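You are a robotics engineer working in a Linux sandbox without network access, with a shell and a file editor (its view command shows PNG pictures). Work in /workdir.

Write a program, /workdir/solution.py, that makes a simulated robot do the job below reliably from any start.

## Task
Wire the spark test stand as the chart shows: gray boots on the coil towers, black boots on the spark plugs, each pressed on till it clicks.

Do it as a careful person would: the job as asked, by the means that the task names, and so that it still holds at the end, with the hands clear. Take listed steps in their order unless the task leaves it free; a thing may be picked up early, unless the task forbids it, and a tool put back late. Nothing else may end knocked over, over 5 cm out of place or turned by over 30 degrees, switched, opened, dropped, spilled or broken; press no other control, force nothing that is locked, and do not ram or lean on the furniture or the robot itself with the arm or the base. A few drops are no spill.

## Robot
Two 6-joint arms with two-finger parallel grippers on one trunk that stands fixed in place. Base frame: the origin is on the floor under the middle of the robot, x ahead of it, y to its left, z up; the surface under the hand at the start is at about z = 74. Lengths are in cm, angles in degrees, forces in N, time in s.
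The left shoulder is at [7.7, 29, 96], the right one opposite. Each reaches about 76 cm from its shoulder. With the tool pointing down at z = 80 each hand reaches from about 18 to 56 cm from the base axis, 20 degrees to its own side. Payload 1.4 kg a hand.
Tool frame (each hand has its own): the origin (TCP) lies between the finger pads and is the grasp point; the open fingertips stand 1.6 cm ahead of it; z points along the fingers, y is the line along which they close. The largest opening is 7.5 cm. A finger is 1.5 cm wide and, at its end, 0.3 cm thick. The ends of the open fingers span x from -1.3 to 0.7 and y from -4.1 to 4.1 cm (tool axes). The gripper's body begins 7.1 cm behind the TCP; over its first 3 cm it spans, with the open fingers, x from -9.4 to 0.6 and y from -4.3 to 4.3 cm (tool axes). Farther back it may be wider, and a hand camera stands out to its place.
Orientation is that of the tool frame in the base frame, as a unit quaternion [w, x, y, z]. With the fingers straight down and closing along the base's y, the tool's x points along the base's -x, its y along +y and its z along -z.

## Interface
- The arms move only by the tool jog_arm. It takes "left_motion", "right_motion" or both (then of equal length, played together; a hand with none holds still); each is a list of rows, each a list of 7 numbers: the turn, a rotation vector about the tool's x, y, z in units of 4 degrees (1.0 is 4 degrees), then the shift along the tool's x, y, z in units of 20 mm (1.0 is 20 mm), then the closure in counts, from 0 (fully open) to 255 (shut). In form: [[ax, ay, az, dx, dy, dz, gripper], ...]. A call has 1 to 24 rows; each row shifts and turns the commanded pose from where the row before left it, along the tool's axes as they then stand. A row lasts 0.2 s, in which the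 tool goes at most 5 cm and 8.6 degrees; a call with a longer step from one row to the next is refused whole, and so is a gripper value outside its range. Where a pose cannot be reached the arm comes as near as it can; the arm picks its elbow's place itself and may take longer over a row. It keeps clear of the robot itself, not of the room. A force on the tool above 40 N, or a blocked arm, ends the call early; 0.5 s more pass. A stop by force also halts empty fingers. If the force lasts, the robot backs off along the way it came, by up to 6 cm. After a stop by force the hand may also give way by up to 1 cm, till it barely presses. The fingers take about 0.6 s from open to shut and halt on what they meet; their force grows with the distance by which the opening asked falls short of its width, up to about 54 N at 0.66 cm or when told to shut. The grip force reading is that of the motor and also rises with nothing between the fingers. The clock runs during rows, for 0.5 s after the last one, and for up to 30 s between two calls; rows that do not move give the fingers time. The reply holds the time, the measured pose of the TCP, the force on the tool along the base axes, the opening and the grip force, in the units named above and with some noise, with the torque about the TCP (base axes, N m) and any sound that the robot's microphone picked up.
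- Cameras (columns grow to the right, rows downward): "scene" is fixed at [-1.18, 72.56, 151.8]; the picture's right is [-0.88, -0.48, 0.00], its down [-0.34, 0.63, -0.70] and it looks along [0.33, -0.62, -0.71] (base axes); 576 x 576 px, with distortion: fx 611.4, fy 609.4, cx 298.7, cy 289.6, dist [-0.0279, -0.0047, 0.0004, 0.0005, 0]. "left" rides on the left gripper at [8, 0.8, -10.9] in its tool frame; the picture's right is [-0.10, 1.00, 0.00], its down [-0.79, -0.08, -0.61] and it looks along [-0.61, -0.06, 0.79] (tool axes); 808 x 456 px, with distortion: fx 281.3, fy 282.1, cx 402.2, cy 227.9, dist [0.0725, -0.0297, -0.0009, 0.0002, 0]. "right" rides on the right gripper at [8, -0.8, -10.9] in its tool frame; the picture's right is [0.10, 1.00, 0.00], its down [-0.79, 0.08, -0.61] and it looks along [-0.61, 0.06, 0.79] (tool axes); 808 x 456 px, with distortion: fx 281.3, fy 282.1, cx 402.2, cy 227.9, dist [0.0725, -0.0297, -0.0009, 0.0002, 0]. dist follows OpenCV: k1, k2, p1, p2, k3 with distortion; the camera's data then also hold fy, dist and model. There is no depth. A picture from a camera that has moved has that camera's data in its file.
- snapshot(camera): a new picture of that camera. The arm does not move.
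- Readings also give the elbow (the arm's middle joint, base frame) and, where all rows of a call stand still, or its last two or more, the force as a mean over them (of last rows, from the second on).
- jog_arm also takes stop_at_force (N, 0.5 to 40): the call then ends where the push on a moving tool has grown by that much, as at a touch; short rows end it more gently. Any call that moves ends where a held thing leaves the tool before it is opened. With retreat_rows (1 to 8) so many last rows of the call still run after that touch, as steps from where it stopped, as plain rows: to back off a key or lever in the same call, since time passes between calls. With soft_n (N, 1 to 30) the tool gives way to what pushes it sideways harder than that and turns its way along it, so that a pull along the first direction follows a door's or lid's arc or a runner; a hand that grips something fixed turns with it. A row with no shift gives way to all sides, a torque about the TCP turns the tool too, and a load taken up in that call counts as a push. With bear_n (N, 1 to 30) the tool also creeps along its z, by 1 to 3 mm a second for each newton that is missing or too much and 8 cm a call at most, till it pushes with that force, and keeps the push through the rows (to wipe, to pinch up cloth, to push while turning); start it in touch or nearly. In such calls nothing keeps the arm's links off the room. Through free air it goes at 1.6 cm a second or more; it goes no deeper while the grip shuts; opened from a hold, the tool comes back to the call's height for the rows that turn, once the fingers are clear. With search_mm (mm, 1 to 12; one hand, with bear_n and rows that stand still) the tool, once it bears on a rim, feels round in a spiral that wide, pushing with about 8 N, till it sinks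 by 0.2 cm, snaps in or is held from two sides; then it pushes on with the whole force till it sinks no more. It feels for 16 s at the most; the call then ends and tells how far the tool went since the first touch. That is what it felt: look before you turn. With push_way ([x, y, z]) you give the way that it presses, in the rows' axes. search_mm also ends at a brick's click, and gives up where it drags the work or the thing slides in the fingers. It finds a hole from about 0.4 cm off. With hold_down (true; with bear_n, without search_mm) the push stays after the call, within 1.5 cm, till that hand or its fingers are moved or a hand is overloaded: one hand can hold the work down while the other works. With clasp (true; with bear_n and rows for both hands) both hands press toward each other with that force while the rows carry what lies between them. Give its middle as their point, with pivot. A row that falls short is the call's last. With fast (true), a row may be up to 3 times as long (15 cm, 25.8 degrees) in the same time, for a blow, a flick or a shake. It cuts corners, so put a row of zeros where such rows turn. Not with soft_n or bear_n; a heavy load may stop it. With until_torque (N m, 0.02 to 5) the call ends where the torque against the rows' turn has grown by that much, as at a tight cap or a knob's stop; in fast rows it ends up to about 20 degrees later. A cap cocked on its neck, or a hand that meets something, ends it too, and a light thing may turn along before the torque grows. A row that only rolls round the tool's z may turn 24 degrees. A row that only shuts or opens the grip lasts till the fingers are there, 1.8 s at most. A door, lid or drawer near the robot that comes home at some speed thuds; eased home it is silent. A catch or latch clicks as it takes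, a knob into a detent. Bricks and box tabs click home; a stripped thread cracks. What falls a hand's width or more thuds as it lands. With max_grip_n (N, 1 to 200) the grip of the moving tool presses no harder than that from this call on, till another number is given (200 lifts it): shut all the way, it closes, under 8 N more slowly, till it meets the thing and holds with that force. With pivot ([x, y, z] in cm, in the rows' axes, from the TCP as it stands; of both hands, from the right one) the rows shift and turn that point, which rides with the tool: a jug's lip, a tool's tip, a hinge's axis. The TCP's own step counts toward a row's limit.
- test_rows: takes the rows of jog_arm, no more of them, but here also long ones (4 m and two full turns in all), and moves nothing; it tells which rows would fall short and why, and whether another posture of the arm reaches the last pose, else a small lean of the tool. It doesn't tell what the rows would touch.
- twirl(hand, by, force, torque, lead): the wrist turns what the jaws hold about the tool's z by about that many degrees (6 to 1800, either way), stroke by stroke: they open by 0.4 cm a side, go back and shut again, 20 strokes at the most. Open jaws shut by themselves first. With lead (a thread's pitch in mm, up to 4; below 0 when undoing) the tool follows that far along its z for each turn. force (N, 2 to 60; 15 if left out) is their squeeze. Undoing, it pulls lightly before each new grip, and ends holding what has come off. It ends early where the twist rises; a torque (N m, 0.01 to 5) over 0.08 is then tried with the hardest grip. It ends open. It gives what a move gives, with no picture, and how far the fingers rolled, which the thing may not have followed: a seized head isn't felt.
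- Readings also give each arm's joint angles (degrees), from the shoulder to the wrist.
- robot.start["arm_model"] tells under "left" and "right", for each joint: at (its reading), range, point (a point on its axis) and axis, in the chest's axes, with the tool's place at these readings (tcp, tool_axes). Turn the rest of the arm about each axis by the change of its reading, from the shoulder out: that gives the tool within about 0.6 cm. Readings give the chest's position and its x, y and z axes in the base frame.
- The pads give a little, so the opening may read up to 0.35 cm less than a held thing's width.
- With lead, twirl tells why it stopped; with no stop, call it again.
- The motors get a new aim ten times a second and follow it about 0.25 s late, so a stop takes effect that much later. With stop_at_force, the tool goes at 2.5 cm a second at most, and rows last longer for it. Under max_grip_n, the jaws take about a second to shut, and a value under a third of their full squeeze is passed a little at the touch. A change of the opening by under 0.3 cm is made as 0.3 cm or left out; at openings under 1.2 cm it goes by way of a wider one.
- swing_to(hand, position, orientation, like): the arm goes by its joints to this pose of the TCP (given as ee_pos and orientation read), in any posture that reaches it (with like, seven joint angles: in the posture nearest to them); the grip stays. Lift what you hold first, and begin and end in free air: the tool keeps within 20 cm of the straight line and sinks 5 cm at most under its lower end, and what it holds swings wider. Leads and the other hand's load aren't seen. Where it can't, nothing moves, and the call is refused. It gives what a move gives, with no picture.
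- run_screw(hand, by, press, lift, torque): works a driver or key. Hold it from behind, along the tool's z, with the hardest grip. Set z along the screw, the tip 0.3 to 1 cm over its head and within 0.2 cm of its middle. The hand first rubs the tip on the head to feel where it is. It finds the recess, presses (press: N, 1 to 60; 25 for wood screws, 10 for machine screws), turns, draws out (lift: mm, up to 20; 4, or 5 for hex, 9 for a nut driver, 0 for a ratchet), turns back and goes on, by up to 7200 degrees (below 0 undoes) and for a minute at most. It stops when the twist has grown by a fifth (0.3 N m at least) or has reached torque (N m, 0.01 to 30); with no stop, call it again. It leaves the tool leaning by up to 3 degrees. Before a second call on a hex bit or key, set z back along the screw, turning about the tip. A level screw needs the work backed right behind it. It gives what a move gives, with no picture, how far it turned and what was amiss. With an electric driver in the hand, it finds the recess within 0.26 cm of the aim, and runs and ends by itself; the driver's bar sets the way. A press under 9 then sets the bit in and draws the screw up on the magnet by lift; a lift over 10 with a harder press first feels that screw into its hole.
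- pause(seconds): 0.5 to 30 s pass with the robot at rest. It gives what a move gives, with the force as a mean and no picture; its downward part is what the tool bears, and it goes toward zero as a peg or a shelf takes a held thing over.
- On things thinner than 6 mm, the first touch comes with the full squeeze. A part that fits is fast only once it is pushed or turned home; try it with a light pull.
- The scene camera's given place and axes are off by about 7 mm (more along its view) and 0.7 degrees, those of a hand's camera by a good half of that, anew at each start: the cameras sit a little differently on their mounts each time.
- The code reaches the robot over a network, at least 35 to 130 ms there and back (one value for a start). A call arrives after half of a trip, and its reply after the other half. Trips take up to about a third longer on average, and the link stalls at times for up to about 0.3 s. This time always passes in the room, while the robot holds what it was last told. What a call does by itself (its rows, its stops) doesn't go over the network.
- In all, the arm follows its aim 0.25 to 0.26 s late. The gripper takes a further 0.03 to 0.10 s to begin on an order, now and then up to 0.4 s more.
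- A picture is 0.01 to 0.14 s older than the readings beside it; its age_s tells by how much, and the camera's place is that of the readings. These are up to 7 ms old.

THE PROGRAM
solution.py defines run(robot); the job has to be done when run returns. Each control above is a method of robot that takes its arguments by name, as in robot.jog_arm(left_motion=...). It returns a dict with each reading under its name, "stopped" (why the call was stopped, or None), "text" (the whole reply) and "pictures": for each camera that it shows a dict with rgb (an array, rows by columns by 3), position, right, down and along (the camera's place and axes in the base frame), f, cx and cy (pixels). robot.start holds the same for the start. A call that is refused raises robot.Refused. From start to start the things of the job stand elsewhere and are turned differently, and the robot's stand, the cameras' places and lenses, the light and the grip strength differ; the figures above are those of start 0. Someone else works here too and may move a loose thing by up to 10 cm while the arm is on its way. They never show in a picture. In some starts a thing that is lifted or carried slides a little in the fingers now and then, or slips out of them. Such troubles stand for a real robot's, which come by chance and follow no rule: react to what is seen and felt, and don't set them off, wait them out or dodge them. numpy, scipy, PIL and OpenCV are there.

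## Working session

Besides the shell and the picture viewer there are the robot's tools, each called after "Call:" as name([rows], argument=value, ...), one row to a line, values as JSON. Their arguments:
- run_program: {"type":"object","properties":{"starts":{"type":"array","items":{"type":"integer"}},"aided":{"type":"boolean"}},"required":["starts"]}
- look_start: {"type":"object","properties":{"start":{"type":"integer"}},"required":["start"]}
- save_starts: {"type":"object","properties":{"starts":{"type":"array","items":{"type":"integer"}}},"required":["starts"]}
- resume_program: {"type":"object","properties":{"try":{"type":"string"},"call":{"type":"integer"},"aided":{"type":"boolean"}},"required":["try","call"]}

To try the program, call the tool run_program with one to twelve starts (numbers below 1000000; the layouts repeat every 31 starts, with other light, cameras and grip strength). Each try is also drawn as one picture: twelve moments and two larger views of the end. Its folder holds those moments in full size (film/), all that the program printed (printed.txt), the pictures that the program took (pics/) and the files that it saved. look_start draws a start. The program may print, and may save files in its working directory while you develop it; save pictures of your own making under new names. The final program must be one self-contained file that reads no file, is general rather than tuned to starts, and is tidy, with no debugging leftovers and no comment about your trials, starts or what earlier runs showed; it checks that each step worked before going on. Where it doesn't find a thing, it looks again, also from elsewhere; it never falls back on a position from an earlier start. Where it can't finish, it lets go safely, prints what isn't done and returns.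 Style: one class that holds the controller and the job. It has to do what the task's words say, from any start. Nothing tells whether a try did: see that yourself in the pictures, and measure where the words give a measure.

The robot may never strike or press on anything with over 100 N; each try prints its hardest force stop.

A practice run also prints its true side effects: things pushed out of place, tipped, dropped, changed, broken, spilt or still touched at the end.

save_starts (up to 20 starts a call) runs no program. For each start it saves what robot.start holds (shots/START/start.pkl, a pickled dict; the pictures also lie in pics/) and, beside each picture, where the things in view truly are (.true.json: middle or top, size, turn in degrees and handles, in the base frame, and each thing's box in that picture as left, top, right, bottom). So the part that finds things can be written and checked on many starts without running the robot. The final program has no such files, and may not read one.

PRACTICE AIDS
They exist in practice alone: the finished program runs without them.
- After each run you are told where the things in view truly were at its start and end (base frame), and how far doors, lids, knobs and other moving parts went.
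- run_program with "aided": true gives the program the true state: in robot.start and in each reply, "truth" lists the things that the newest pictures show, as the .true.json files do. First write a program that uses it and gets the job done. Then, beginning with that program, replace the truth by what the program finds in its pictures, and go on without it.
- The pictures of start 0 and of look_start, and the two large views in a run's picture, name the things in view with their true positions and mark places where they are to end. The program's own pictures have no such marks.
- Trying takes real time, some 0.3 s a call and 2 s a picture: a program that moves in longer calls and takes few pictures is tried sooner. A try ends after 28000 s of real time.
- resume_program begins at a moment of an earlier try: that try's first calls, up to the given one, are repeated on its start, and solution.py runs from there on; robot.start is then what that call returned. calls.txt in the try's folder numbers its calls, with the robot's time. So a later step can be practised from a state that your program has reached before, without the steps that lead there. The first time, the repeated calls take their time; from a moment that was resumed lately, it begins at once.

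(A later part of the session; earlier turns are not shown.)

```bash
cd /workdir && cat dev/two.py && cat src/d_hand.py src/f_cables.py src/h_space.py
```

```text
# two.py mode cols run:start:n ...
from vv import *
mode=sys.argv[1]; ims=[]; lab=[]
for a in sys.argv[3:]:
    run,s,ns=a.split(':')
    for n in ids(ns):
        v,d=loadv(run,s,n); sc={'z':2.2,'f':1,'m':1.3,'s':.66}[mode]; im=bgr(v,sc,.7)
        if mode in 'fm':
            try: dots(im,project(v,clear_edges(v,stand_model(),v.hidden|v.red)[0]),sc,(0,255,255),0)
            except Exception: pass
        for b in d['loose']: draw_boot(im,v,b,sc)
        for pose,b0,b in d['fits'][-1:]:
            v.pose=pose; draw_boot(im,v,b,sc,False)
        if d['held'] is not None:
            v.pose=d['mount']; h=d['held']; dots(im,np.vstack([rim_pixels(v,h,0,CABLE),rim_pixels(v,h,*PROFILE[h.kind][-1])]),sc,(0,255,0),1)
        if mode=='z': im=im[int(70*sc):int(270*sc),int(335*sc):int(470*sc)]
        if mode=='m': im=im[0:int(300*sc),int(230*sc):int(575*sc)]
        ims.append(im); lab.append(f'{s}:{n}')
show(ims,int(sys.argv[2]),1,lab)


# -------------------------------------------------------------------- hand

FINGER_BACK = 0.68
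FINGER = np.array([[1.36, -0.87, 0.25], [-1.38, -3.0, 0.75], [-5.3, -7.1, 2.45], [-7.1, -9.4, 2.45]])  # z, x, thickness


def finger_corners(gap, side):
    """Corners of a finger's cross-sections, from the tip to the root."""
    return np.array([[(x, side * (gap / 2 + y), z) for x in (FINGER_BACK, front) for y in (0, thickness)]
                     for z, front, thickness in FINGER])


def hand_mask(view, gap):
    """Where the hand shows in its own camera; the view's pose is in the tool frame."""
    solids = [np.array(list(itertools.product((-9.4, 0.8), (-4.5, 4.5), (-10.0, -6.2))))]
    for side in (1, -1):
        corners = finger_corners(gap, side)
        solids += [corners[:2], corners[1:]]
    return covered(view, solids)


def finger_edges(view, gap):
    """Points on the fingers' outlines, their pixels, normals and the signs of their contrast."""
    outer = [(FINGER_BACK, 0.25, 1.36), (FINGER_BACK, 0.754, -1.38), (FINGER_BACK, 1.72, -3.67)]
    tip = [(FINGER_BACK, 0, 1.36), (FINGER_BACK, 0.25, 1.36)]
    inner = [(-0.87, 0.01, 1.31), (-2.59, 0.07, -0.7), (-4.17, 0.14, -3.3)]
    lines = [(outer, (14, 22), -Y), (tip, (3,), -Z), (inner, (8, 10), Y)]
    points, tangents, inward = [], [], []
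    for side, (line, counts, way) in itertools.product((1, -1), lines):
        line = (np.array(line) + [0, gap / 2, 0]) * [1, side, 1]
        for start, end, count in zip(line, line[1:], counts):
            points.append(start + np.linspace(0.15, 0.85, count)[:, None] * (end - start))
            tangents.append(np.tile(unit(end - start), (count, 1)))
            inward.append(np.tile(way * [1, side, 1], (count, 1)))
    points = np.vstack(points)
    pixels, normals = normals_in(view, points, np.vstack(tangents))
    return points, pixels, normals, -np.sign(((project(view, points + 0.05 * np.vstack(inward)) - pixels) * normals).sum(1))


def find_mount(shots, nominal):
    """The camera's true place on the tool, from the fingers' outlines in (view, gap) pairs."""
    shifts = np.array(list(itertools.product(*(np.arange(-r, r + 0.01, r / 11) for r in (1.2, 1.2, 2.2)))))
    score = 0
    for view, gap in shots:
        view.pose = nominal
        points, _, normals, signs = (part[::3] for part in finger_edges(view, gap))
        level = cv2.GaussianBlur(np.log(view.light + 15), (0, 0), 1.5)
        slope = np.dstack([cv2.Sobel(level, cv2.CV_32F, 1, 0), cv2.Sobel(level, cv2.CV_32F, 0, 1)])
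        pixels = to_pixels(view, apply(inverse(nominal), points)[None] - shifts[:, None])
        score = score + np.tanh((sample(slope, pixels) * normals).sum(2) * signs).sum(1)
    mount = nominal @ frame(origin=shifts[score.argmax()])
    prior = np.diag(np.repeat((0.006, 0.6), 3) ** -2.0)
    for reach in (5, 3):
        parts = []
        for view, gap in shots:
            view.pose = mount
            points, pixels, normals, signs = finger_edges(view, gap)
            parts.append((-motion_jacobian(view, mount, points, normals),
                          *edge_peaks(view.light, pixels, normals, signs, reach, view.red)))
        step, _, weight = settle(*map(np.vstack, zip(*parts)), (2, 2, 1.5, 1, 1, 0.7, 0.7), prior,
                                 step_of(inverse(mount) @ nominal), np.zeros(6))
        mount = mount @ nudge(step)
    return mount, float((weight > 0.5).mean())


# ------------------------------------------------------------------ cables

STEP, NODES = 0.8, 41
LYING = np.interp(np.arange(NODES), [0, 12, 28, 40], [0.95, 0.35, 0.35, 0.95])  # heights along a lead that lies flat
GIRTH = np.r_[1.0, 1, 1, 0.9, 0.7, [CABLE] * NODES, 0.7, 0.9, 1, 1, 1]  # radii along a lead, from mouth to mouth


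def triangulated(boot, views):
    """A boot from one view, placed along its line of sight by the others."""
    sight = np.r_[0, 0, 0, unit(boot.eye - along(boot, 0.0)) @ boot.pose[:3, :3]]
    found, merits = copy(boot), [boot.merit]
    found.covariance = boot.covariance + 0.8 * np.outer(sight, sight)
    for view in views:
        hidden = flagged(view.hidden, project(view, along(found, np.array([-1.5, 0, 2])))).any()
        if np.linalg.norm(view.pose[:3, 3] - boot.eye) > 4 and not hidden:
            again = fit_boot(view, loosened(found, 2, 0.15))
            merits.append(again.merit)
            if again.merit > 0.6:
                found = again
    found.merit = np.mean(sorted(merits)[-2:])
    return found


def off_cable(view, points):
    """From 0 for points on the middle of a cable in the picture to 1 for points clear of all red; NaN if unseen."""
    if not hasattr(view, "inset"):
        inside, outside = (cv2.distanceTransform(np.uint8(mask), cv2.DIST_L2, 5) for mask in (view.red, ~view.red))
        view.inset = cv2.GaussianBlur(inside - outside, (0, 0), 0.8)
    pixels, depth = project(view, points), (points - view.pose[:3, 3]) @ view.pose[:3, 2]
    miss = np.clip((CABLE - sample(view.inset, pixels) * depth / view.focal[0]) / 0.6, 0, 1)
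    return np.where(flagged(view.hidden, pixels), np.nan, miss ** 1.5)


def trace(views, boot, others):
    """Points along a boot's cable and their misfit, by a beam search for a gently bent way to another boot."""
    random = np.random.default_rng(0)
    ends = np.array([along(other, 0.0) for other in others if other.kind != boot.kind] + [99 * Z])
    paths = along(boot, 0.0) + random.normal(0, [0.1, 0.1, 0.25], (60, 1, 3))
    ways, costs = np.tile(-boot.pose[:3, 0], (60, 1)), np.zeros(60)
    for node in range(1, NODES):
        parent = np.repeat(np.arange(len(costs)), 5000 // len(costs))
        supple = 0.16 + 0.24 * np.exp(-((node - NODES / 2) / 5) ** 4)
        swerve = random.normal(0, [1.3, 1.3, 0.8], (len(parent), 3)) * random.uniform(0.1, 1.3, (len(parent), 1))
        way = unit(ways[parent] + supple * swerve)
        points = paths[parent, -1] + STEP * way
        misses = np.array([off_cable(view, points) for view in views])
        short = np.linalg.norm(points[:, None] - ends, axis=2).min(axis=1) - (NODES - node) * STEP
        cost = (costs[parent] + 0.12 * ((way - ways[parent]) ** 2 @ [1, 1, 2.5]) / supple ** 2
                + 2 * (np.nansum(misses, axis=0) + 0.3) / (np.isfinite(misses).sum(axis=0) + 0.5)
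                + 0.03 * np.abs(points[:, 2] - LYING[node]) + 0.1 * np.clip(short, 0, 3) ** 2)
        order = np.argsort(cost)[:2500]
        cells = np.rint(np.c_[points * 2, way * 2.5])[order] @ 601.0 ** np.arange(6)[::-1]
        keep = order[np.sort(np.unique(cells, return_index=True)[1])[:250]]
        paths, ways, costs = np.concatenate([paths[parent[keep]], points[keep, None]], axis=1), way[keep], cost[keep]
    return paths[0], costs[0]


def apart(first, second):
    """Distances, as seen from above, between two sets of points."""
    return np.linalg.norm(first[:, None, :2] - second[None, :, :2], axis=2)


def traced_leads(views, boots):
    """The leads that these boots belong to: each with its boots by kind, and points from mouth to mouth."""
    found, leads = [(*trace(views, boot, boots), boot) for boot in boots], []
    for cable, misfit, boot in sorted(found, key=lambda entry: entry[1] - 15 * entry[2].merit):
        if misfit > 45 or any((apart(cable, lead.points).min(axis=1) < 0.7).mean() > 0.6 for lead in leads):
            continue
        misses = [np.linalg.norm(along(other, 0.0) - cable[-1]) + 9 * (other.kind == boot.kind) for other in boots]
        ends = [boots[np.argmin(misses)]] * int(min(misses) < 3)
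        stations = STEP * np.arange(1, 6)
        beyond = along(ends[0], stations) if ends else cable[-1] + np.outer(stations, unit(cable[-1] - cable[-4]) * [1, 1, 0])
        points = np.vstack([along(boot, stations[::-1]), cable, beyond])
        glow = [np.where(off_cable(view, points) < 0.3,
                         np.log(sample(cv2.dilate(view.tint, np.ones((3, 3))), project(view, points)) + 9), np.nan)
                for view in views]
        leads.append(SimpleNamespace(boots={end.kind: end for end in ends + [boot]}, points=points, glow=np.array(glow)))
    return leads


def beneath(lead, other):
    """From 1 if a lead clearly lies under another to -1 if on top: it is lower there, and in the other's shadow."""
    distance = apart(lead.points, other.points)
    if lead is other or distance.min() > 0.75:
        return 0.0
    lower = (other.points[:, 2] - lead.points[:, 2:])[distance < 0.9].mean()
    darker = (other.glow[:, None] - lead.glow[:, :, None])[:, distance < 1.7]
    return np.tanh(lower / 0.8 + np.nansum(darker) / (np.isfinite(darker).sum() + 10) / 0.05)


def lie_of(lead):
    """A level frame between a lead's boots; its x points away from the bend."""
    middle = lead.points[[2, -3]].mean(axis=0)
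    way = middle - lead.points[20:31].mean(axis=0)
    return boot_pose([*middle[:2], 1.0], np.arctan2(way[1], way[0]))


def wing_of(lead):
    """To which side of its gray boot's heading a lead bends: 1 to the left, -1 to the right."""
    pose = lead.boots["gray"].pose
    order = 1 if np.linalg.norm(lead.points[5] - pose[:3, 3]) < np.linalg.norm(lead.points[-6] - pose[:3, 3]) else -1
    ways = np.diff(lead.points[::order][13:-13], axis=0)
    return 1 if np.cross(ways[:-1], ways[1:])[:, 2].sum() < 0 else -1


# --------------------------------------------------------------- clearance
# Obstacles are balls (x, y, z, radius) in the stand's frame.

HEIGHTS = np.array([-1.4, 0.0, 1.4, 3.3, 4.5, 5.2, 6.0, 10.2, 10.3])  # above the TCP
FRONTS = np.array([0.75, 2.0, 3.15, 4.85, 6.3, 8.1, 9.7, 9.8, 7.6])  # how far the hand reaches ahead there
THICKNESS = np.array([0.25, 0.5, 0.75, 1.55, 2.1, 2.4, 2.45, 2.45, 1.5])
CAMERA_BOX = np.array([8.85, 0.8, -12.0]) + np.array(list(itertools.product((-1.25, 1.25), repeat=3))) @ np.array(
    [[-0.79, -0.08, -0.61], [-0.1, 1.0, 0.0], [-0.61, -0.06, 0.79]])
PLATFORM = np.array([[-20.0, -42.0, 81.0], [16.0, 42.0, 86.0]])


def row_of_balls(start, end, radius):
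    count = int(np.linalg.norm(np.subtract(end, start)) / 0.8) + 2
    return np.c_[np.linspace(start, end, count), np.full(count, radius)]


def stand_balls():
    rows = [((x, -15.4, z), (x, 15.4, z), 0.35) for x, z in ((2.77, 5.25), (2.77, 2.5), (6.37, 5.25))]
    rows += [((x, -16.5, z), (x, 16.5, z), 0.5) for x in (10.95, 11.95) for z in (9.3, 11.3)]
    rows += [((0.0, -19.2, 0.3), (0.0, 19.2, 0.3), 0.3)]
    for side in (1, -1):
        rows += [((0, side * y, 0.3), (12.6, side * y, 0.3), 0.3) for y in (17.5, 19.2)]
        rows += [((2.77, side * 15.4, z), (6.37, side * 15.4, z), 0.35) for z in (2.5, 5.25)]
        rows += [((11.45, side * 15, 1), (11.45, side * 15, 8.8), 1.15)]
        rows += [((x, side * 18.1, 0.4), (x, side * 18.1, 0.5), 0.75) for x in (1.1, 11.3)]
    for y in COLUMNS:
        rows += [((0.55, y, TOWER_Z), (2, y, TOWER_Z), 0.62), ((6.2, y, PLUG_Z), (6.3, y, PLUG_Z), 0.3),
                 ((6.9, y, PLUG_Z), (8, y, PLUG_Z), 0.47), ((8.7, y, PLUG_Z), (10, y, PLUG_Z), 0.7)]
    return np.vstack([row_of_balls(*row) for row in rows])


def chart_balls(pose):
    face = on_chart(*np.meshgrid(np.linspace(-19.5, 19.5, 14), np.arange(1.5, 30, 3))) + [1.5, 0, -1]
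    centres = apply(pose, np.vstack([face, list(itertools.product((5, 8, 11, 14), (-19.5, 19.5), [0]))]))
    return np.c_[centres, np.full(len(centres), 2.0)]


def boot_balls(boot, cable=3.0):
    """Balls that fill a boot and a piece of its cable."""
    stations = np.r_[np.arange(-cable, 0, 0.7), np.linspace(0.3, length_of(boot.kind) - 0.7, 6)]
    return np.c_[along(boot, stations), np.interp(stations, *PROFILE[boot.kind].T, left=CABLE)]


def cable_balls(view, boot):
    """Balls for the cables that the view shows on the table around a boot."""
    spots = at_height(view, np.argwhere(view.red & ~view.hidden)[:, ::-1], CABLE)
    spots = np.unique(np.rint(3 * spots[np.linalg.norm(spots - along(boot, 2.5), axis=1) < 4]), axis=0) / 3
    return np.c_[spots[:, :2], np.tile([0.5, 0.12], (len(spots), 1))]


def ball_clearance(poses, gap, balls):
    """For each tool pose, about how far the hand stays from the nearest ball."""
    middle = poses[:, :3, 3].mean(axis=0)
    balls = balls[np.linalg.norm(balls[:, :3] - middle, axis=1) < 19 + np.abs(poses[:, :3, 3] - middle).max()]
    if not len(balls):
        return np.full(len(poses), 9.0)
    local = ((balls[None, :, :3] - poses[:, None, :3, 3]) @ poses[:, :3, :3]).astype(np.float32)
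    back, aside, height = local[..., 0], np.abs(local[..., 1]), -local[..., 2]
    outer = np.maximum(gap / 2 + np.interp(height, HEIGHTS, THICKNESS), 4.3 * (height > 6.7) * (height < 10.3))
    hand = np.maximum.reduce([0.72 * (-back - np.interp(height, HEIGHTS, FRONTS)), back - FINGER_BACK, aside - outer,
                              HEIGHTS[0] - height, np.minimum(gap / 2 - aside, 6.7 - height)])
    camera = np.maximum.reduce([np.abs(back - 5.3) - 5.3, aside - 2.2, np.abs(height - 12) - 2])
    return (np.minimum(hand, camera) - balls[:, 3]).min(axis=1)


def hand_corners(poses, hand, gap):
    """The hand's outermost corners at each tool pose, the camera's first."""
    corners = np.vstack([CAMERA_BOX * [1, HANDS[hand], 1], finger_corners(gap, 1).reshape(-1, 3),
                         finger_corners(gap, -1).reshape(-1, 3),
                         list(itertools.product((-9.8, 0.7), (-4.3, 4.3), (-7.1, -10.1))), [(4, 0, -10), (2, 0, -14)],
                         list(itertools.product((-8.5, 0), (-4, 4), (-19, -26)))])
    return corners @ np.swapaxes(poses[:, :3, :3], 1, 2) + poses[:, None, :3, 3]


def platform_clearance(corners):
    """For each set of corners in the base frame, its distance from the robot's own platform."""
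    return np.maximum(PLATFORM[0] - corners, corners - PLATFORM[1]).max(axis=2).min(axis=1)


def shortfall(values, wanted):
    return np.maximum(1 - values / wanted, 0) ** 2


# ------------------------------------------------------------------- grips

OPENING = {"gray": 3.2, "black": 2.9, "cable": 2.1}
STATION = {"gray": 2.7, "black": 3.3}  # where the pads best hold a boot
SEATED = {"gray": 1.75, "black": 2.2}  # how deep a post goes into a boot that has clicked
LEANS = np.radians([0, 7, -7, 14, -14, 22, -22, 32, -32])
ROLLS = frame(about(0, LEANS))
SIDESTEPS = np.array([0, 0.25, -0.25, 0.5, -0.5])


def grip_choices(kind, either_way):
    """Tool poses in a boot's frame, and how much each is disliked."""
    yaw, pitch, shift, depth = np.array(list(itertools.product(
        (0, 180)[:1 + either_way], (-10, -4, 1, 5, 9, 13, 17, 22, 27, 32, 38, 45),
        (-0.6, -0.3, 0, 0.3 if kind == "gray" else -0.9), (0.7, 1.0)))).T
    axes = attitude(yaw, pitch)
    pads = np.stack([np.full_like(depth, -0.2), 0 * depth, depth], axis=1)
    origins = (STATION[kind] + shift)[:, None] * X - (axes @ pads[:, :, None])[..., 0]
    return frame(axes, origins), yaw / 400 + 0.1 * ((pitch - 17) / 20) ** 2 + 0.4 * shift ** 2 + 1.2 * (depth - 0.7) ** 2


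def pinch_choices(lead):
    """Tool poses that pinch a lead's cable near its bend, the points pinched, and how much each is disliked."""
    node, yaw, pitch, lean = np.array(list(itertools.product(
        range(11, 40), (0, 180), (0, 12, 24, 36), (0, 10, -10, 20, -20)))).T
    ways = unit(lead.points[node + 2] - lead.points[node - 2])
    axes = attitude(np.degrees(np.arctan2(ways[:, 1], ways[:, 0])) + yaw, pitch, lean)
    straight = np.linalg.norm(lead.points[node + 3] - lead.points[node - 3], axis=1) / (6 * STEP)
    dislike = ((node - 25) / 18) ** 2 + 3 * (1 - straight) + (pitch / 70) ** 2 + (lean / 30) ** 2 + 2 * ways[:, 2] ** 4
    return frame(axes, lead.points[node] - 0.3 * axes[..., 2]), node, dislike


def off_table(poses, gap, height):
    """Tool poses, each raised as far as it takes to keep the fingertips at a height."""
    tips = np.vstack([finger_corners(gap, side)[0] for side in (1, -1)])
    lowest = (poses[..., 2, :3] @ tips.T).min(axis=-1) + poses[..., 2, 3]
    return frame(origin=np.multiply.outer(np.maximum(height - lowest, 0), Z)) @ poses


def boot_pose(middle, heading):
    """The pose of a level boot, from where its middle is."""
    return frame(about(2, heading), middle) @ frame(origin=-2.1 * X)


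def heading_of(boot):
    return np.arctan2(boot.pose[1, 0], boot.pose[0, 0])


def side_of(post):
    return 1 if tip_of(post)[1] > 0 else -1


def kind_of(post):
    return "gray" if post in TOWERS else "black"


def tip_of(post):
    if post in TOWERS:
        return np.array([0, COLUMNS[TOWERS.index(post)], TOWER_Z])
    return np.array([PLUG_X, COLUMNS[PLUGS.index(post)], PLUG_Z])


def boot_on(post, depth, spread=(3, 2, 0.3, 0.1, 0.15)):
    return boot_at(kind_of(post), tip_of(post) + (depth - length_of(kind_of(post))) * X, X, spread)


def levelled(boot):
    """A boot's pose, rolled so that its y is level."""
    return frame(np.column_stack([boot.pose[:3, 0], *across(boot.pose[:3, 0])]), boot.pose[:3, 3])


def lifted(poses, lean_axes, height):
    return frame(poses[..., :3, :3], poses[..., :3, 3] + height * lean_axes[..., :3, 2])


def gripped(boot):
    """A boot in the tool's frame, as the fingers centre it between them."""
    return boot_at(boot.kind, boot.pose[:3, 3] * [1, 0, 1], unit(boot.pose[:3, 0] * [1, 0, 1]), np.ones(5))
```

```bash
cd /workdir && python dev/lg.py 026 84 1,2 ltrpq | cut -c1-200 | head -50; cd dev; python two.py m 3 26:84:15,16,17,19,20
```

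```text
== op 1 D->3 c56 t89 real 169
   travel c57 t91 l [-3.38 8.09 11.71] y-0 l0 p-0 err [0.07 -0.13 0.21] q [47 31 93 58 92 43.]
   look 15 c58 l share 0.91 at [-3.39 7.97 11.93] y0 l-0 p0 corr [-0.09 0.02 0.01] [-0.07 -0.15 0.02] gap 3.2 cpu 1.5
   travel c59 t96 l [-4.48 11.01 11.71] y-60 l0 p-0 err [0.05 -0.1 0.08] q [51 28 98 56 92 -12.]
   look 16 c60 l share 0.81 at [-4.38 11 11.84] y-59 l-0 p0 corr [0.05 0.1 0.06] [-0.24 0.01 0.24] gap 3.2 cpu 2.1
# BLACK look 16 b[-2.63 14.69 1.73] yaw40 up-10 m0.97
   plan b[-2.63 14.69 1.73] yaw40 up-10 m0.97 -> left cost 0.24 grip [2.99 0.25 0.61] y0 l-22 p9 cpu 0.2
   plan b[-5.13 14.69 0.88] yaw40 up0 m0.00 -> left cost 0.14 grip [3.01 0 0.98] y-0 l0 p5 cpu 0.2
   plan b[-6.63 14.69 0.88] yaw40 up0 m0.00 -> left cost 0.20 grip [3.08 -0.12 0.99] y-0 l7 p1 cpu 0.2
   plan b[-6.63 17.69 0.88] yaw40 up0 m0.00 -> left cost 0.20 grip [3.08 -0.12 0.99] y-0 l7 p1 cpu 0.2
   plan b[-6.63 11.69 0.88] yaw40 up0 m0.00 -> left cost 0.20 grip [3.08 -0.12 0.99] y-0 l7 p1 cpu 0.2
   plan b[-3.63 18.69 0.88] yaw40 up0 m0.00 -> left cost 0.13 grip [2.95 0 0.96] y-0 l0 p9 cpu 0.2
   plan b[-3.63 10.69 0.88] yaw40 up0 m0.00 -> right cost 0.46 grip [2.88 0 0.93] y-0 l0 p13 cpu 0.2
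   plan b[-8.63 14.69 0.88] yaw40 up0 m0.00 -> left cost 0.29 grip [3.17 0 1.01] y-0 l0 p-4 cpu 0.2
# DRAW b[-2.63 14.69 1.73] yaw40 up-10 m0.97 (-2.5, 0, 0)
# PINCH look 17
   travel c62 t105 l [-5.72 12.09 6.41] y40 l0 p-1 err [0.11 -0.05 0.04] q [42 23 120 39 91 79.]
   look 17 c63 l share 0.85 at [-5.72 12.03 6.49] y40 l-0 p-1 corr [-0.12 -0.02 0.04] [-0.11 -0.29 -0.11] gap 2.11 cpu 2.2
   reach c64 [-5.85 12.25 3.21] y40 l0 p-1 [0.03 -0.02 0.02] F [-2.5, 0.4, 1.5]
   squeeze gap 1.13 57.8
# NOTE c67 look 17 the fingers missed the cable
   reach c69 [-5.62 12.12 4.49] y40 l-0 p-1 [0.05 -0.07 -0.03] F [0.0, 0.0, -1.4]
   reach c70 [-5.57 12.06 7.46] y40 l0 p-1 [0.04 0.01 -0.13] F [-0.1, 0.3, -2.1]
== op 2 D->3 c70 t114 real 219
   travel c71 t117 l [-3.38 8.09 11.71] y-0 l0 p-0 err [-0.03 0.02 0.09] q [47 31 93 58 92 43.]
   look 18 c72 l share 0.91 at [-3.38 8.18 11.77] y1 l0 p-0 corr [0.02 0.08 -0.03] [-0.03 -0.1 0.33] gap 3.24 cpu 1.6
   travel c73 t121 l [-4.48 11.01 11.71] y-60 l0 p-0 err [-0.02 -0.04 0.08] q [51 28 98 56 92 -12.]
   look 19 c74 l share 0.83 at [-4.41 11.03 11.82] y-60 l-0 p0 corr [0.09 0.07 0.03] [-0.11 0.05 0.2] gap 3.24 cpu 2.1
# BLACK look 19 b[-2.67 14.77 2.42] yaw41 up-4 m0.94
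   plan b[-2.67 14.77 2.42] yaw41 up-4 m0.94 -> left cost 0.26 grip [2.88 0.22 0.9] y0 l-14 p13 cpu 0.2
   plan b[-5.17 14.77 0.88] yaw41 up0 m0.00 -> left cost 0.14 grip [3.01 0 0.98] y-0 l0 p5 cpu 0.2
   plan b[-6.67 14.77 0.88] yaw41 up0 m0.00 -> left cost 0.21 grip [3.08 -0.12 0.99] y-0 l7 p1 cpu 0.2
   plan b[-6.67 17.77 0.88] yaw41 up0 m0.00 -> left cost 0.21 grip [3.08 -0.12 0.99] y-0 l7 p1 cpu 0.2
   plan b[-6.67 11.77 0.88] yaw41 up0 m0.00 -> left cost 0.21 grip [3.08 -0.12 0.99] y-0 l7 p1 cpu 0.2
   plan b[-3.67 18.77 0.88] yaw41 up0 m0.00 -> left cost 0.12 grip [2.95 0 0.96] y-0 l0 p9 cpu 0.2
   plan b[-3.67 10.77 0.88] yaw41 up0 m0.00 -> right cost 0.28 grip [2.88 0 0.93] y-0 l0 p13 cpu 0.3
   plan b[-8.67 14.77 0.88] yaw41 up0 m0.00 -> left cost 0.27 grip [3.17 0 1.01] y-0 l0 p-4 cpu 0.2
# DRAW b[-2.67 14.77 2.42] yaw41 up-4 m0.94 (-2.5, 0, 0)
# PINCH look 20
   travel c76 t131 l [-5.74 12.09 6.68] y41 l0 p-1 err [0.1 -0.02 0.01] q [42 23 120 40 91 80.]
   look 20 c77 l share 0.87 at [-5.75 12.03 6.69] y41 l-0 p-1 corr [-0.12 -0.03 0] [-0.01 -0.39 -0.06] gap 2.11 cpu 2.1
   reach c78 [-5.87 12.24 3.48] y41 l0 p-1 [0.08 0.04 0.09] F [-1.0, -0.5, 0.6]
   squeeze gap 1.01 57.5
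# NOTE c81 look 20 the fingers missed the cable
   reach c83 [-5.74 12.28 4.78] y41 l-0 p-1 [-0.01 0.04 -0.12] F [-0.2, -1.1, -1.9]
   reach c84 [-5.76 12.31 7.66] y42 l-0 p-1 [-0.01 0.04 -0.04] F [-0.5, -1.0, -1.7]
   plan g[-0.39 2 3.76] yaw0 up0 m0.00 -> left cost 0.22 grip [1.98 0 0.93] y-0 l0 p13 cpu 0.2
   travel c85 t143 l [-0.51 2 9.69] y-0 l0 p13 err [0.1 -0.03 0.06] q [53 39 85 51 102 49.]
   look 21 c86 l share 0.85 at [-0.55 2 9.63] y0 l0 p13 corr [-0.14 0.03 -0.12] [-0.1 0.11 -0.01] gap 3.2 cpu 3.7
   reach c87 [-0.5 2.02 4.67] y-0 l0 p12 [0.1 -0.04 0.1] F [0.1, -0.4, 2.1]
```

View /workdir/dev/z.png

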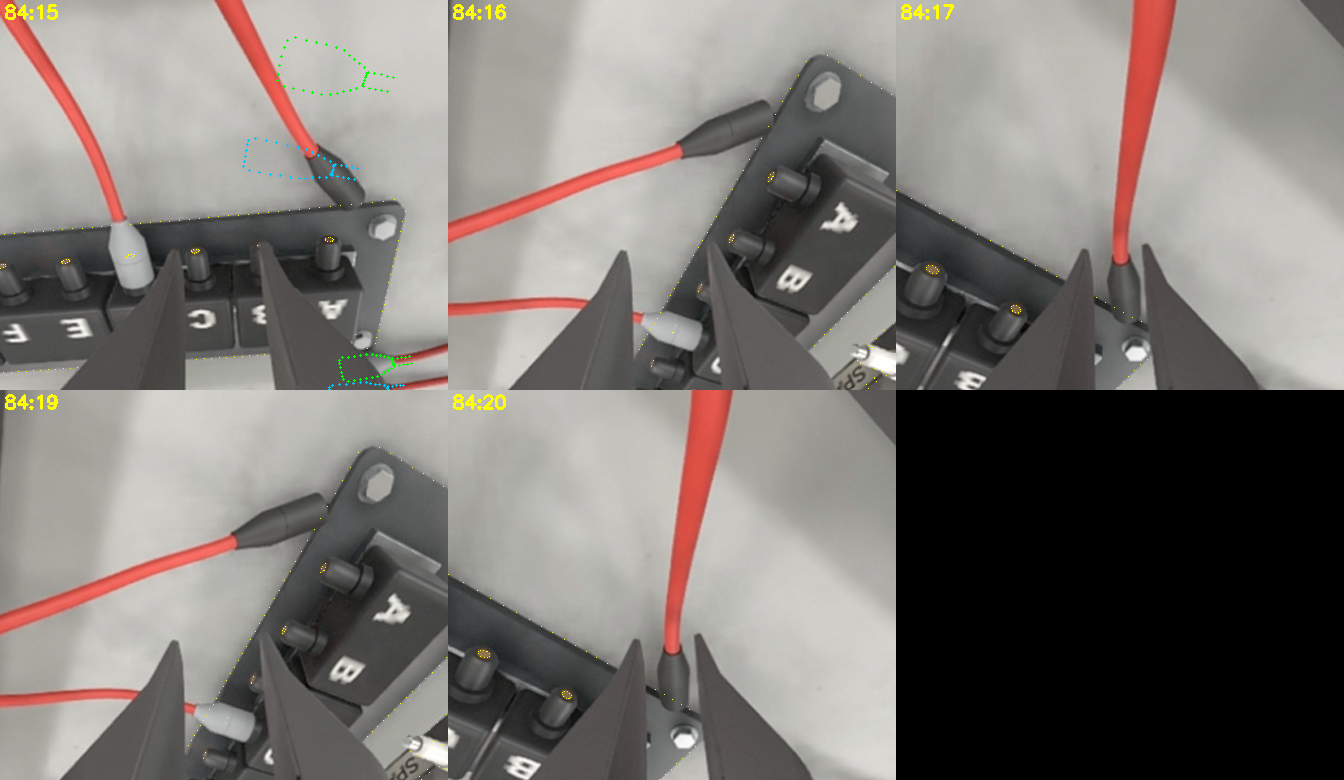

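View /workdir/runs/026_start84/film.png

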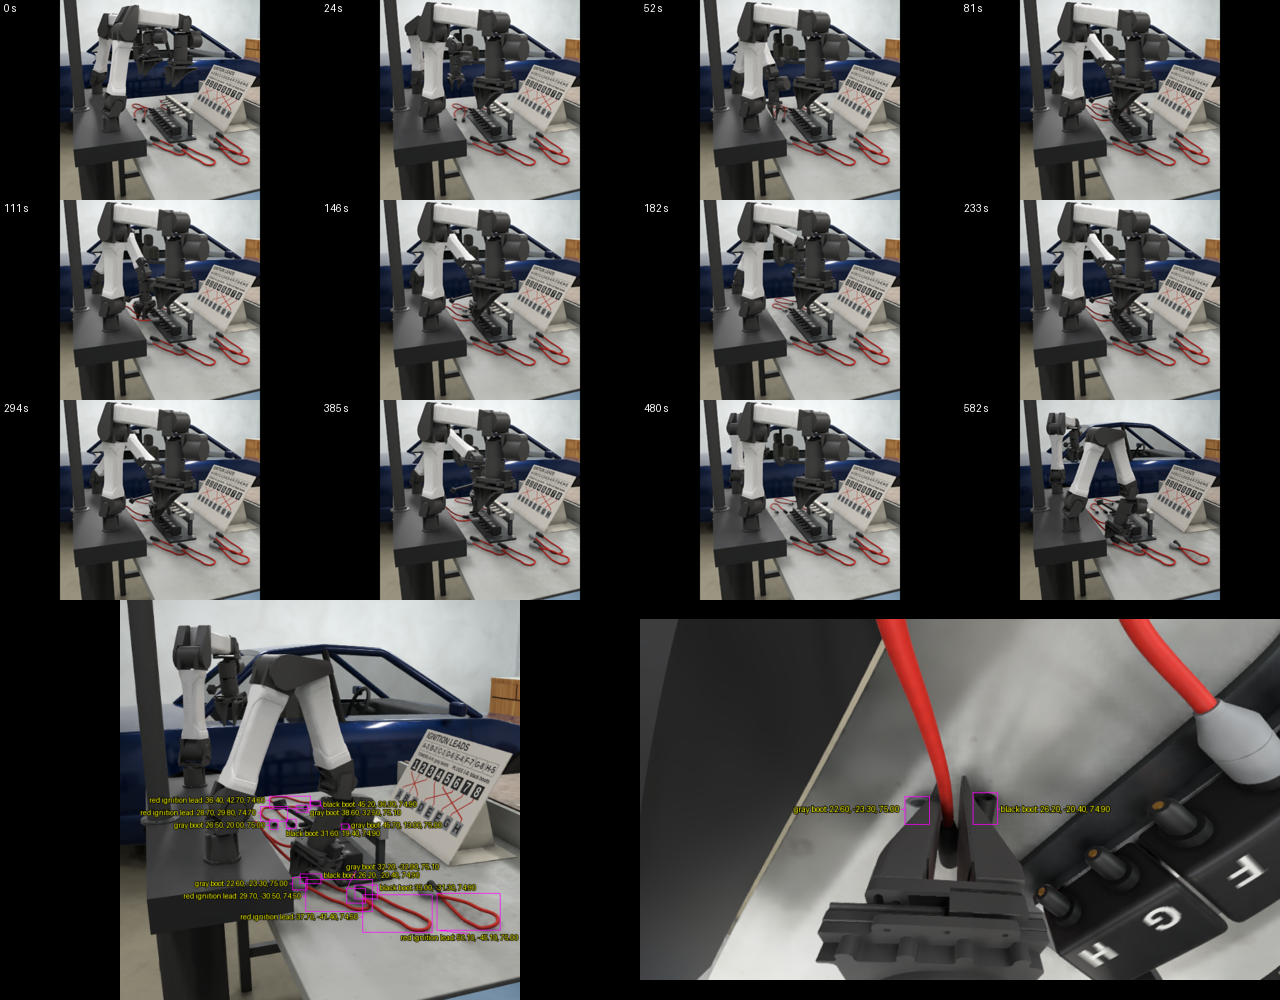

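```bash
cd /workdir && ls runs/026_start84/film; python dev/lg.py 026 84 0 trf | cut -c1-200 | tail -22; cat src/f_boots.py
```

```text
00_0s.png
01_24s.png
02_52s.png
03_81s.png
04_111s.png
05_146s.png
06_182s.png
07_233s.png
08_294s.png
09_385s.png
10_480s.png
11_582s.png
== op 0 D->D c10 t17 real 23
   travel c11 t19 r [-10.48 -45.43 26.97] y-59 l-3 p1 err [0.03 -0.07 -0.08] q [-58 5 92 80 90 -0.]
   travel c13 t25 l [-4.91 25.95 15.46] y-90 l0 p-0 err [-0.02 -0.11 0.04] q [36 0 124 57 92 -58.]
   travel c15 t30 l [15.09 25.95 15.46] y-90 l0 p-0 err [-0.03 -0.03 -0.04] q [21 39 73 71 92 -73.]
   travel c17 t33 l [13.09 39.95 15.46] y-90 l0 p-0 err [0 -0.07 -0.07] q [2 28 90 64 92 -92.]
   travel c19 t38 l [-4.91 39.95 15.46] y-90 l0 p-0 err [-0.05 -0.07 -0.01] q [3 -11 134 58 92 -91.]
# LEAD look 8 g[-8.44 13.59 0.78] yaw-106 up3 m1.04 wing 1 ends 2 others 3
   travel c21 t47 l [-8.24 14.28 6.68] y-106 l0 p16 err [0.06 -0.01 0.04] q [52 13 132 28 79 -57.]
   reach c23 [-8.06 14.06 4.16] y-105 l0 p16 [0.02 0.04 0.03] F [-1.6, -0.3, 1.6]
   reach c25 [-8.06 13.9 2] y-105 l0 p18 [0.04 0.05 0.02] F [-1.4, 0.4, 1.2]
   follow c28 [-7.78 14.14 5.83] y-105 l0 p18 F [0.2, -0.5, -2.3] gap 1.25
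   follow c29 [-6.09 26.02 24.89] y-60 l-0 p12 F [-0.1, -1.1, -0.6] gap 1.25
   travel c29 t58 l [-6.11 26.2 24.99] y-60 l0 p12 err [0.02 -0.18 -0.09] q [29 -12 113 71 85 -34.]
   follow c30 [-6.14 14.1 10.04] y-60 l-0 p12 F [0.1, 0.2, 1.4] gap 1.25
   follow c31 [-3.58 2.11 4.81] y-0 l0 p12 F [0.6, 1.1, 2.1] gap 1.87
   travel c31 t65 l [-3.63 2 4.75] y0 l0 p12 err [0.05 0.11 0.06] q [57 40 95 40 102 52.]
   reach c33 [-3.62 2.02 4.75] y-0 l0 p11 [0.1 0.08 -0.02] F [-1.6, 3.3, 0.0]
   reach c35 [-2.92 2.02 4.75] y-0 l0 p11 [0.11 0.06 -0] [0.04 -0.07 -0.06] F [-2.1, 3.0, 0.8]
   reach c55 [0.01 2.17 9.74] y1 l0 p11 [0.01 -0.41 -0.05] [-0.07 -0.16 0.05] F [2.7, -2.5, -0.2]


# ------------------------------------------------------------------- boots
# A boot's frame has its origin where the cable enters it, and x toward its mouth.

CABLE = 0.315
PADS = np.array([-0.2, 0, 0.7])  # where the fingers hold a boot, in the tool's frame
PROFILE = {"gray": np.array([(0, 0.41), (1.62, 1.01), (4.2, 1.01)]),
           "black": np.array([(0, 0.41), (1.98, 0.855), (5.17, 0.855)])}
END_PROBES = np.array([  # along the boot, toward the eye, aside; weight: red is due if it is positive, else none is
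    (-0.2, 0.35, 0, 3), (-0.7, 0.35, 0, 2), (-1.3, 0.3, 0, 1.5), (-1.9, 0.3, 0, 0.6),
    (0.25, 0.5, 0, -3), (0.7, 0.65, 0, -2), (1.4, 0.9, 0, -1), (2.5, 0.9, 0, -0.7), (3.5, 0.9, 0, -0.5),
    *((s, toward, side * aside, weight) for side in (1, -1) for s, toward, aside, weight in (
        (-0.25, 0.25, 0.2, 1.5), (-1.2, 0.25, 0.2, 1), (0.3, 0.35, 0.35, -2), (0.9, 0.5, 0.55, -1.5),
        (1.6, 0.5, 0.75, -0.8), (-0.3, 0, 0.6, -0.5), (-1.3, 0, 0.6, -0.4)))])

STUB = np.array([(0, -1.5, 1), (-2, -4, 1), (2, -4, 1), (0, -8, 1),  # pixels about a held cable's end; 1: red is due
                 (0, 2.5, 0), (0, 6, 0), (-5, 3, 0), (5, 3, 0), (-9, 0, 0), (9, 0, 0)])


def boot_at(kind, junction, axis, spread):
    """A boot and its uncertainty; spread is of its pitch, yaw (degrees) and place along, aside and up."""
    scale = np.r_[1e-3, np.radians(spread[:2]), spread[2:]]
    return SimpleNamespace(kind=kind, pose=frame(np.column_stack([axis, *across(axis)]), junction),
                           covariance=np.diag(scale ** 2))


def loosened(boot, degrees, cm):
    extra = np.diag(np.r_[0, np.radians([degrees] * 2), [cm] * 3] ** 2)
    return SimpleNamespace(kind=boot.kind, pose=boot.pose, covariance=boot.covariance + extra)


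def on_table(view, boot, doubt):
    """A boot moved along the line of sight till it lies on the table."""
    eye, middle = view.pose[:3, 3], along(boot, 2.5)
    shift = (middle - eye) * (PROFILE[boot.kind][-1, 1] + 0.03 - middle[2]) / (middle - eye)[2]
    return boot_at(boot.kind, boot.pose[:3, 3] + shift, boot.pose[:3, 0], (3, 3, doubt, doubt, 0.09))


def carried(pose, boot):
    """The same boot in another frame."""
    return SimpleNamespace(kind=boot.kind, pose=pose @ boot.pose, covariance=boot.covariance)


def length_of(kind):
    return PROFILE[kind][-1, 0]


def along(boot, distance):
    return boot.pose[:3, 3] + np.multiply.outer(distance, boot.pose[:3, 0])


def boot_hull(boot):
    ring = np.array([(0, np.cos(a), np.sin(a)) for a in np.arange(10) * np.pi / 5])
    return apply(boot.pose, np.vstack([s * X + r * ring for s, r in PROFILE[boot.kind]]))


def probe_pixels(view, junctions, axes, probes):
    offset = view.pose[:3, 3] - junctions
    toward = unit(offset - axes * (offset * axes).sum(1, keepdims=True))
    return project(view, junctions[:, None] + probes[:, :3] @ np.stack([axes, toward, np.cross(axes, toward)], 1))


def end_score(view, junctions, axes):
    """How well, up to 1, a red cable ends at each junction, coming along its axis."""
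    pixels = probe_pixels(view, junctions, axes, END_PROBES)
    weights = END_PROBES[:, 3]
    miss = np.abs(np.clip(2 * sample(view.redness, pixels) - 0.3, 0, 1) - (weights > 0))
    return 1 - np.where(flagged(view.hidden, pixels), 0.5 * (END_PROBES[:, 0] < 1), miss) @ np.abs(weights) / 10


def shade_of(view, boot):
    """The boot's lightness as a share of that of the table about it."""
    body = probe_pixels(view, boot.pose[None, :3, 3], boot.pose[None, :3, 0],
                        np.array([(s, 0.6, y) for s in np.arange(0.7, 3.6, 0.4) for y in (-0.3, 0.3)]))[0]
    around = project(view, along(boot, 2.0) * [1, 1, 0] + np.array(list(itertools.product(*[range(-6, 7, 2)] * 2, [0]))))
    body, around = (sample(view.light, p[~flagged(view.hidden | view.red, p)]) for p in (body, around))
    return np.median(body) / np.percentile(around, 75) if len(body) > 4 and len(around) > 4 else np.nan


def boot_edges(view, boot):
    """Outline points and tangents of the boot and its cable, a point inside for each, and which are the cable's."""
    stations, radii = np.vstack([(-1.7, CABLE), (0, CABLE), PROFILE[boot.kind]]).T
    first, last = np.array([0, 2, 3]), np.array([1, 3, 4])
    points, tangents = turned_edges(view.pose[:3, 3], along(boot, stations[first]), np.tile(boot.pose[:3, 0], (3, 1)),
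                                    stations[last] - stations[first], radii[first], radii[last], along=5, around=16)
    eye = apply(inverse(boot.pose), view.pose[:3, 3])
    taper = (radii[3] - radii[2]) / stations[3]
    near_arc, far_arc = np.array([0, 1, 2, 13, 14, 15]), np.arange(5, 11)
    shown = np.zeros(points.shape[:2], bool)
    shown[:, :10] = True
    shown[1] &= abs(radii[2] + taper * eye[0]) < 0.9 * np.hypot(eye[1], eye[2])
    shown[0, 26 + near_arc] = True
    shown[2, 26 + (near_arc if eye[0] < stations[-1] else far_arc)] = True
    cone = np.nonzero(shown)[0]
    return points[shown], tangents[shown], along(boot, (stations[first] + stations[last])[cone] / 2), cone == 0


def fit_boot(view, boot):
    """The boot refined on one picture; its merit, about 1 at best, tells how well it shows there."""
    random, prior = np.random.default_rng(0), np.diag(np.r_[np.ones(6), 0.12, 0.12, 0.6, 0.7] ** -2)
    prior[:6, :6] = np.linalg.inv(boot.covariance)  # the other unknowns: the cable's bend, and how blur swells outlines
    mean, spread = np.zeros(6), boot.covariance
    for count in (2500, 600, 400):
        steps = np.vstack([mean, random.multivariate_normal(mean, spread, count)])
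        axes = Rotation.from_rotvec(steps[:, :3]).apply(X) @ boot.pose[:3, :3].T
        merit = end_score(view, apply(boot.pose, steps[:, 3:]), axes) - 0.012 * ((steps @ prior[:6, :6]) * steps).sum(1)
        best = steps[np.argsort(-merit)[:20]]
        mean, spread = best[0], 0.5 * np.cov(best.T) + 0.02 * boot.covariance
    found = SimpleNamespace(kind=boot.kind, pose=boot.pose @ nudge(mean), eye=view.pose[:3, 3])
    beside_red = view.hidden | grown(view.red, 2)
    wide = int(np.clip(0.6 * view.focal[0] / np.linalg.norm(found.pose[:3, 3] - view.pose[:3, 3]), 5, 12))
    for reach in (wide, 4):
        points, tangents, inside, cable = boot_edges(view, found)
        pixels, normals = normals_in(view, points, tangents)
        inward = np.sign(((project(view, inside) - pixels) * normals).sum(1))
        red = edge_peaks(view.tint, pixels, normals, inward, reach, view.hidden, 0.08)
        body = edge_peaks(view.light, pixels, normals, -inward * (boot.kind == "black"), reach, beside_red, 0.012)
        places, strength = (np.where(cable[:, None], a, b) for a, b in zip(red, body))
        jacobian = motion_jacobian(view, found.pose, points, normals)
        bendable = apply(inverse(found.pose), points)[:, :1] < -0.05
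        jacobian = np.c_[jacobian, jacobian[:, 1:3] * bendable, inward * cable, inward * ~cable]
        pull, start = np.r_[step_of(inverse(found.pose) @ boot.pose), np.zeros(4)], np.zeros(10)
        if reach > 4:
            start, information, _ = settle(jacobian, places, strength * cable[:, None], (3, 3, 2), prior, pull, start)
            steps = random.multivariate_normal(start, 1.5 * np.linalg.inv(prior + information), 500)
            miss = places - (steps @ jacobian.T)[:, :, None]
            support = (np.sqrt(strength) / (1 + (miss / 1.2) ** 2)).max(axis=2).sum(axis=1)
            start = steps[(support - 0.3 * (((steps - pull) @ prior) * (steps - pull)).sum(1)).argmax()]
        step, information, weight = settle(jacobian, places, strength, (1.5, 1.2, 1, 0.8, 0.8), prior, pull, start)
        found.pose = found.pose @ nudge(step)
    found.covariance = np.linalg.inv(prior + information)[:6, :6]
    found.end = float(end_score(view, found.pose[None, :3, 3], found.pose[None, :3, 0])[0])
    share = (weight > 0.5)[~cable].sum() / max((~cable & ~flagged(beside_red, pixels)).sum(), 12)
    found.merit = 1.6 * found.end + 0.6 * min(share, 0.9) - 1.1
    return found


def rim_pixels(view, boot, station, radius, squash=1.0):
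    """Pixels of the near side of a circle about the boot's axis; the middle one faces the eye."""
    axis, angles = boot.pose[:3, 0], np.linspace(-0.8, 0.8, 9)[:, None]
    aside = unit(np.cross(axis, view.pose[:3, 3] - along(boot, station)))
    return project(view, along(boot, station) + radius * (np.cos(angles) * np.cross(aside, axis) + squash * np.sin(angles) * aside))


def end_pixels(view, boot):
    """Where the cable's end and the mouth's rim show in the picture."""
    return np.array([rim_pixels(view, boot, 0, CABLE)[4], rim_pixels(view, boot, *PROFILE[boot.kind][-1])[4]])


def find_cable_end(view, near):
    """The pixel where a cable that comes down the picture enters its boot, or None."""
    spots = near + np.array(list(itertools.product(range(-9, 10), range(-40, 31))))
    spots = spots[((sample(view.redness, spots[:, None] + STUB[:, :2]) > 0.5) == STUB[:, 2]).all(axis=1)]
    if not len(spots):
        return None
    apart_from = np.linalg.norm(spots - spots[np.linalg.norm(spots - near, axis=1).argmin()], axis=1)
    end, steps = spots[apart_from < 7].mean(axis=0), np.arange(-10, 10.1, 0.5)
    grid = end + np.stack(np.meshgrid(steps, steps), axis=-1)
    tint = sample(view.tint, grid)
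    column = np.average(steps, weights=np.maximum(tint[8:15].mean(axis=0) - 0.3 * tint.max(), 0))
    fall = -np.diff(tint[12:, np.abs(steps - column) < 1.6].mean(axis=1))
    return end + [column, np.average(steps[13:] - 0.25, weights=np.maximum(fall - 0.3 * fall.max(), 0))]


def mouth_evidence(view, boot, squash, shifts):
    """For each shift down the picture, how clearly (0 to 1) the boot's smooth body ends at its mouth there."""
    rim, way = rim_pixels(view, boot, *PROFILE[boot.kind][-1], squash), unit(np.diff(end_pixels(view, boot), axis=0))
    spots = rim[:, None, None] + (shifts[:, None] + np.array([-8, -6, -4, -2, -1, 1, 2]))[..., None] * way
    level = np.log(sample(view.light, spots) + 20)
    edge = np.abs(level[..., 5:].sum(-1) - level[..., 3:5].sum(-1)) / 2
    return np.tanh(np.maximum(edge - 1.5 * np.abs(np.diff(level[..., :4])).max(-1), 0) / 0.15).mean(axis=0)


def fit_held(view, boot, gap):
    """A boot in the fingers, corrected for how it has slipped; None if it is gone. All is in the tool's frame."""
    expected = end_pixels(view, boot)
    end = find_cable_end(view, expected[0])
    if end is None:  # another cable may cover it
        return boot if sample(view.redness, expected[:1] - [0, 4])[0] > 0.5 else None
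    slip, lever = np.linalg.norm(end - expected[0]), along(boot, 0.0) - PADS
    spread = np.diag(np.array([0.025, 0.012, 0.08, 0.04, 0.02]) + slip * np.array([0.012, 0, 0.02, 0, 0.01])) ** 2
    droop = np.array([1, 0, -lever[2], 0, lever[0]])  # a tilt about the cable's end

    def moved(step):
        return carried(frame(origin=PADS) @ nudge(np.r_[0, step]) @ frame(origin=-PADS), boot)

    step, mouth, doubt = np.zeros(5), expected[1], 100.0
    for stage in range(4):
        now = end_pixels(view, moved(step))
        jacobian = np.stack([(end_pixels(view, moved(step + 1e-4 * e)) - now).ravel() / 1e-4 for e in np.eye(5)], axis=1)
        if stage == 2:
            shifts = np.arange(-2 * slip - 24, 2 * slip + 4, 0.25)
            evidence = mouth_evidence(view, moved(step), min((gap + 0.1) / (2 * PROFILE[boot.kind][-1, 1]), 1), shifts)
            best = (evidence - np.minimum(0.15 * (shifts / (slip + 3)) ** 2, 0.45)).argmax()
            if evidence[best] > 0.3:
                mouth, doubt = now[1] + shifts[best] * unit(now[1] - now[0]), 0.6
                spread += (0.02 * min(shifts[best] + 4, 0)) ** 2 * np.outer(droop, droop)
        weighted = jacobian.T * np.array([0.5, 0.5, 100, doubt]) ** -2
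        step = np.linalg.solve(weighted @ jacobian + np.linalg.inv(spread), weighted @ (np.r_[end, mouth] - now.ravel() + jacobian @ step))
    return moved(step)


def shade_fits(view, boot, slack=0.0):
    shade = shade_of(view, boot)
    return shade < 0.55 + slack if boot.kind == "black" else shade > 0.5 - slack


def behind_cable(view, boot):
    """Whether some cable comes between the camera and the boot."""
    return flagged(view.red, project(view, along(boot, np.linspace(0.5, 3.5, 7)))).mean() > 0.3


def post_is_bare(view, boot):
    """Whether a post, dark for a gray boot and light for a black one, shows where this boot should cover it."""
    probes = np.array([(length_of(boot.kind) - s, 0.45, y) for s in (0.4, 0.6, 0.8) for y in (-0.15, 0, 0.15)])
    pixels = probe_pixels(view, boot.pose[None, :3, 3], boot.pose[None, :3, 0], probes)[0]
    shades = sample(view.light, pixels[~flagged(view.hidden | view.red, pixels)]) / np.percentile(view.light, 85)
    return len(shades) > 3 and (np.median(shades) > 0.45) == (boot.kind == "black")


def is_propped(boot):
    return along(boot, 2.0)[2] > PROFILE[boot.kind][-1, 1] + 0.45


def loose_boots(view, within=48.0):
    """All boots that lie on the table and show in the view."""
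    spots = at_height(view, np.argwhere(view.red & ~view.hidden)[:, ::-1], 1.0)
    spots = spots[np.linalg.norm(spots - view.pose[:3, 3], axis=1) < within]
    spots = np.unique(np.rint(spots * 4), axis=0) / 4
    if not len(spots):
        return []
    headings = about(2, np.radians(np.arange(0, 360, 12)))[:, :, 0]
    scores = np.array([end_score(view, spots, np.tile(axis, (len(spots), 1))) for axis in headings])
    score, heading = scores.max(axis=0), headings[scores.argmax(axis=0)]
    boots = []
    while score.max() > 0.55:
        k = score.argmax()
        score[np.linalg.norm(spots - spots[k], axis=1) < 1.0] = 0
        boots += [fit_boot(view, boot_at(kind, spots[k] - (1.0 - PROFILE[kind][-1, 1]) * Z, heading[k],
                                         (5, 10, 0.4, 0.4, 0.2))) for kind in PROFILE]
    return distinct([boot for boot in boots if boot.merit > 0.6 and shade_fits(view, boot)])


def distinct(boots):
    """The boots, best first, without second sightings of the same one."""
    kept = []
    for boot in sorted(boots, key=lambda boot: -boot.merit):
        if all(np.linalg.norm(along(boot, 0.7) - along(other, 0.7)) > 1.2 for other in kept):
            kept.append(boot)
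    return kept
```

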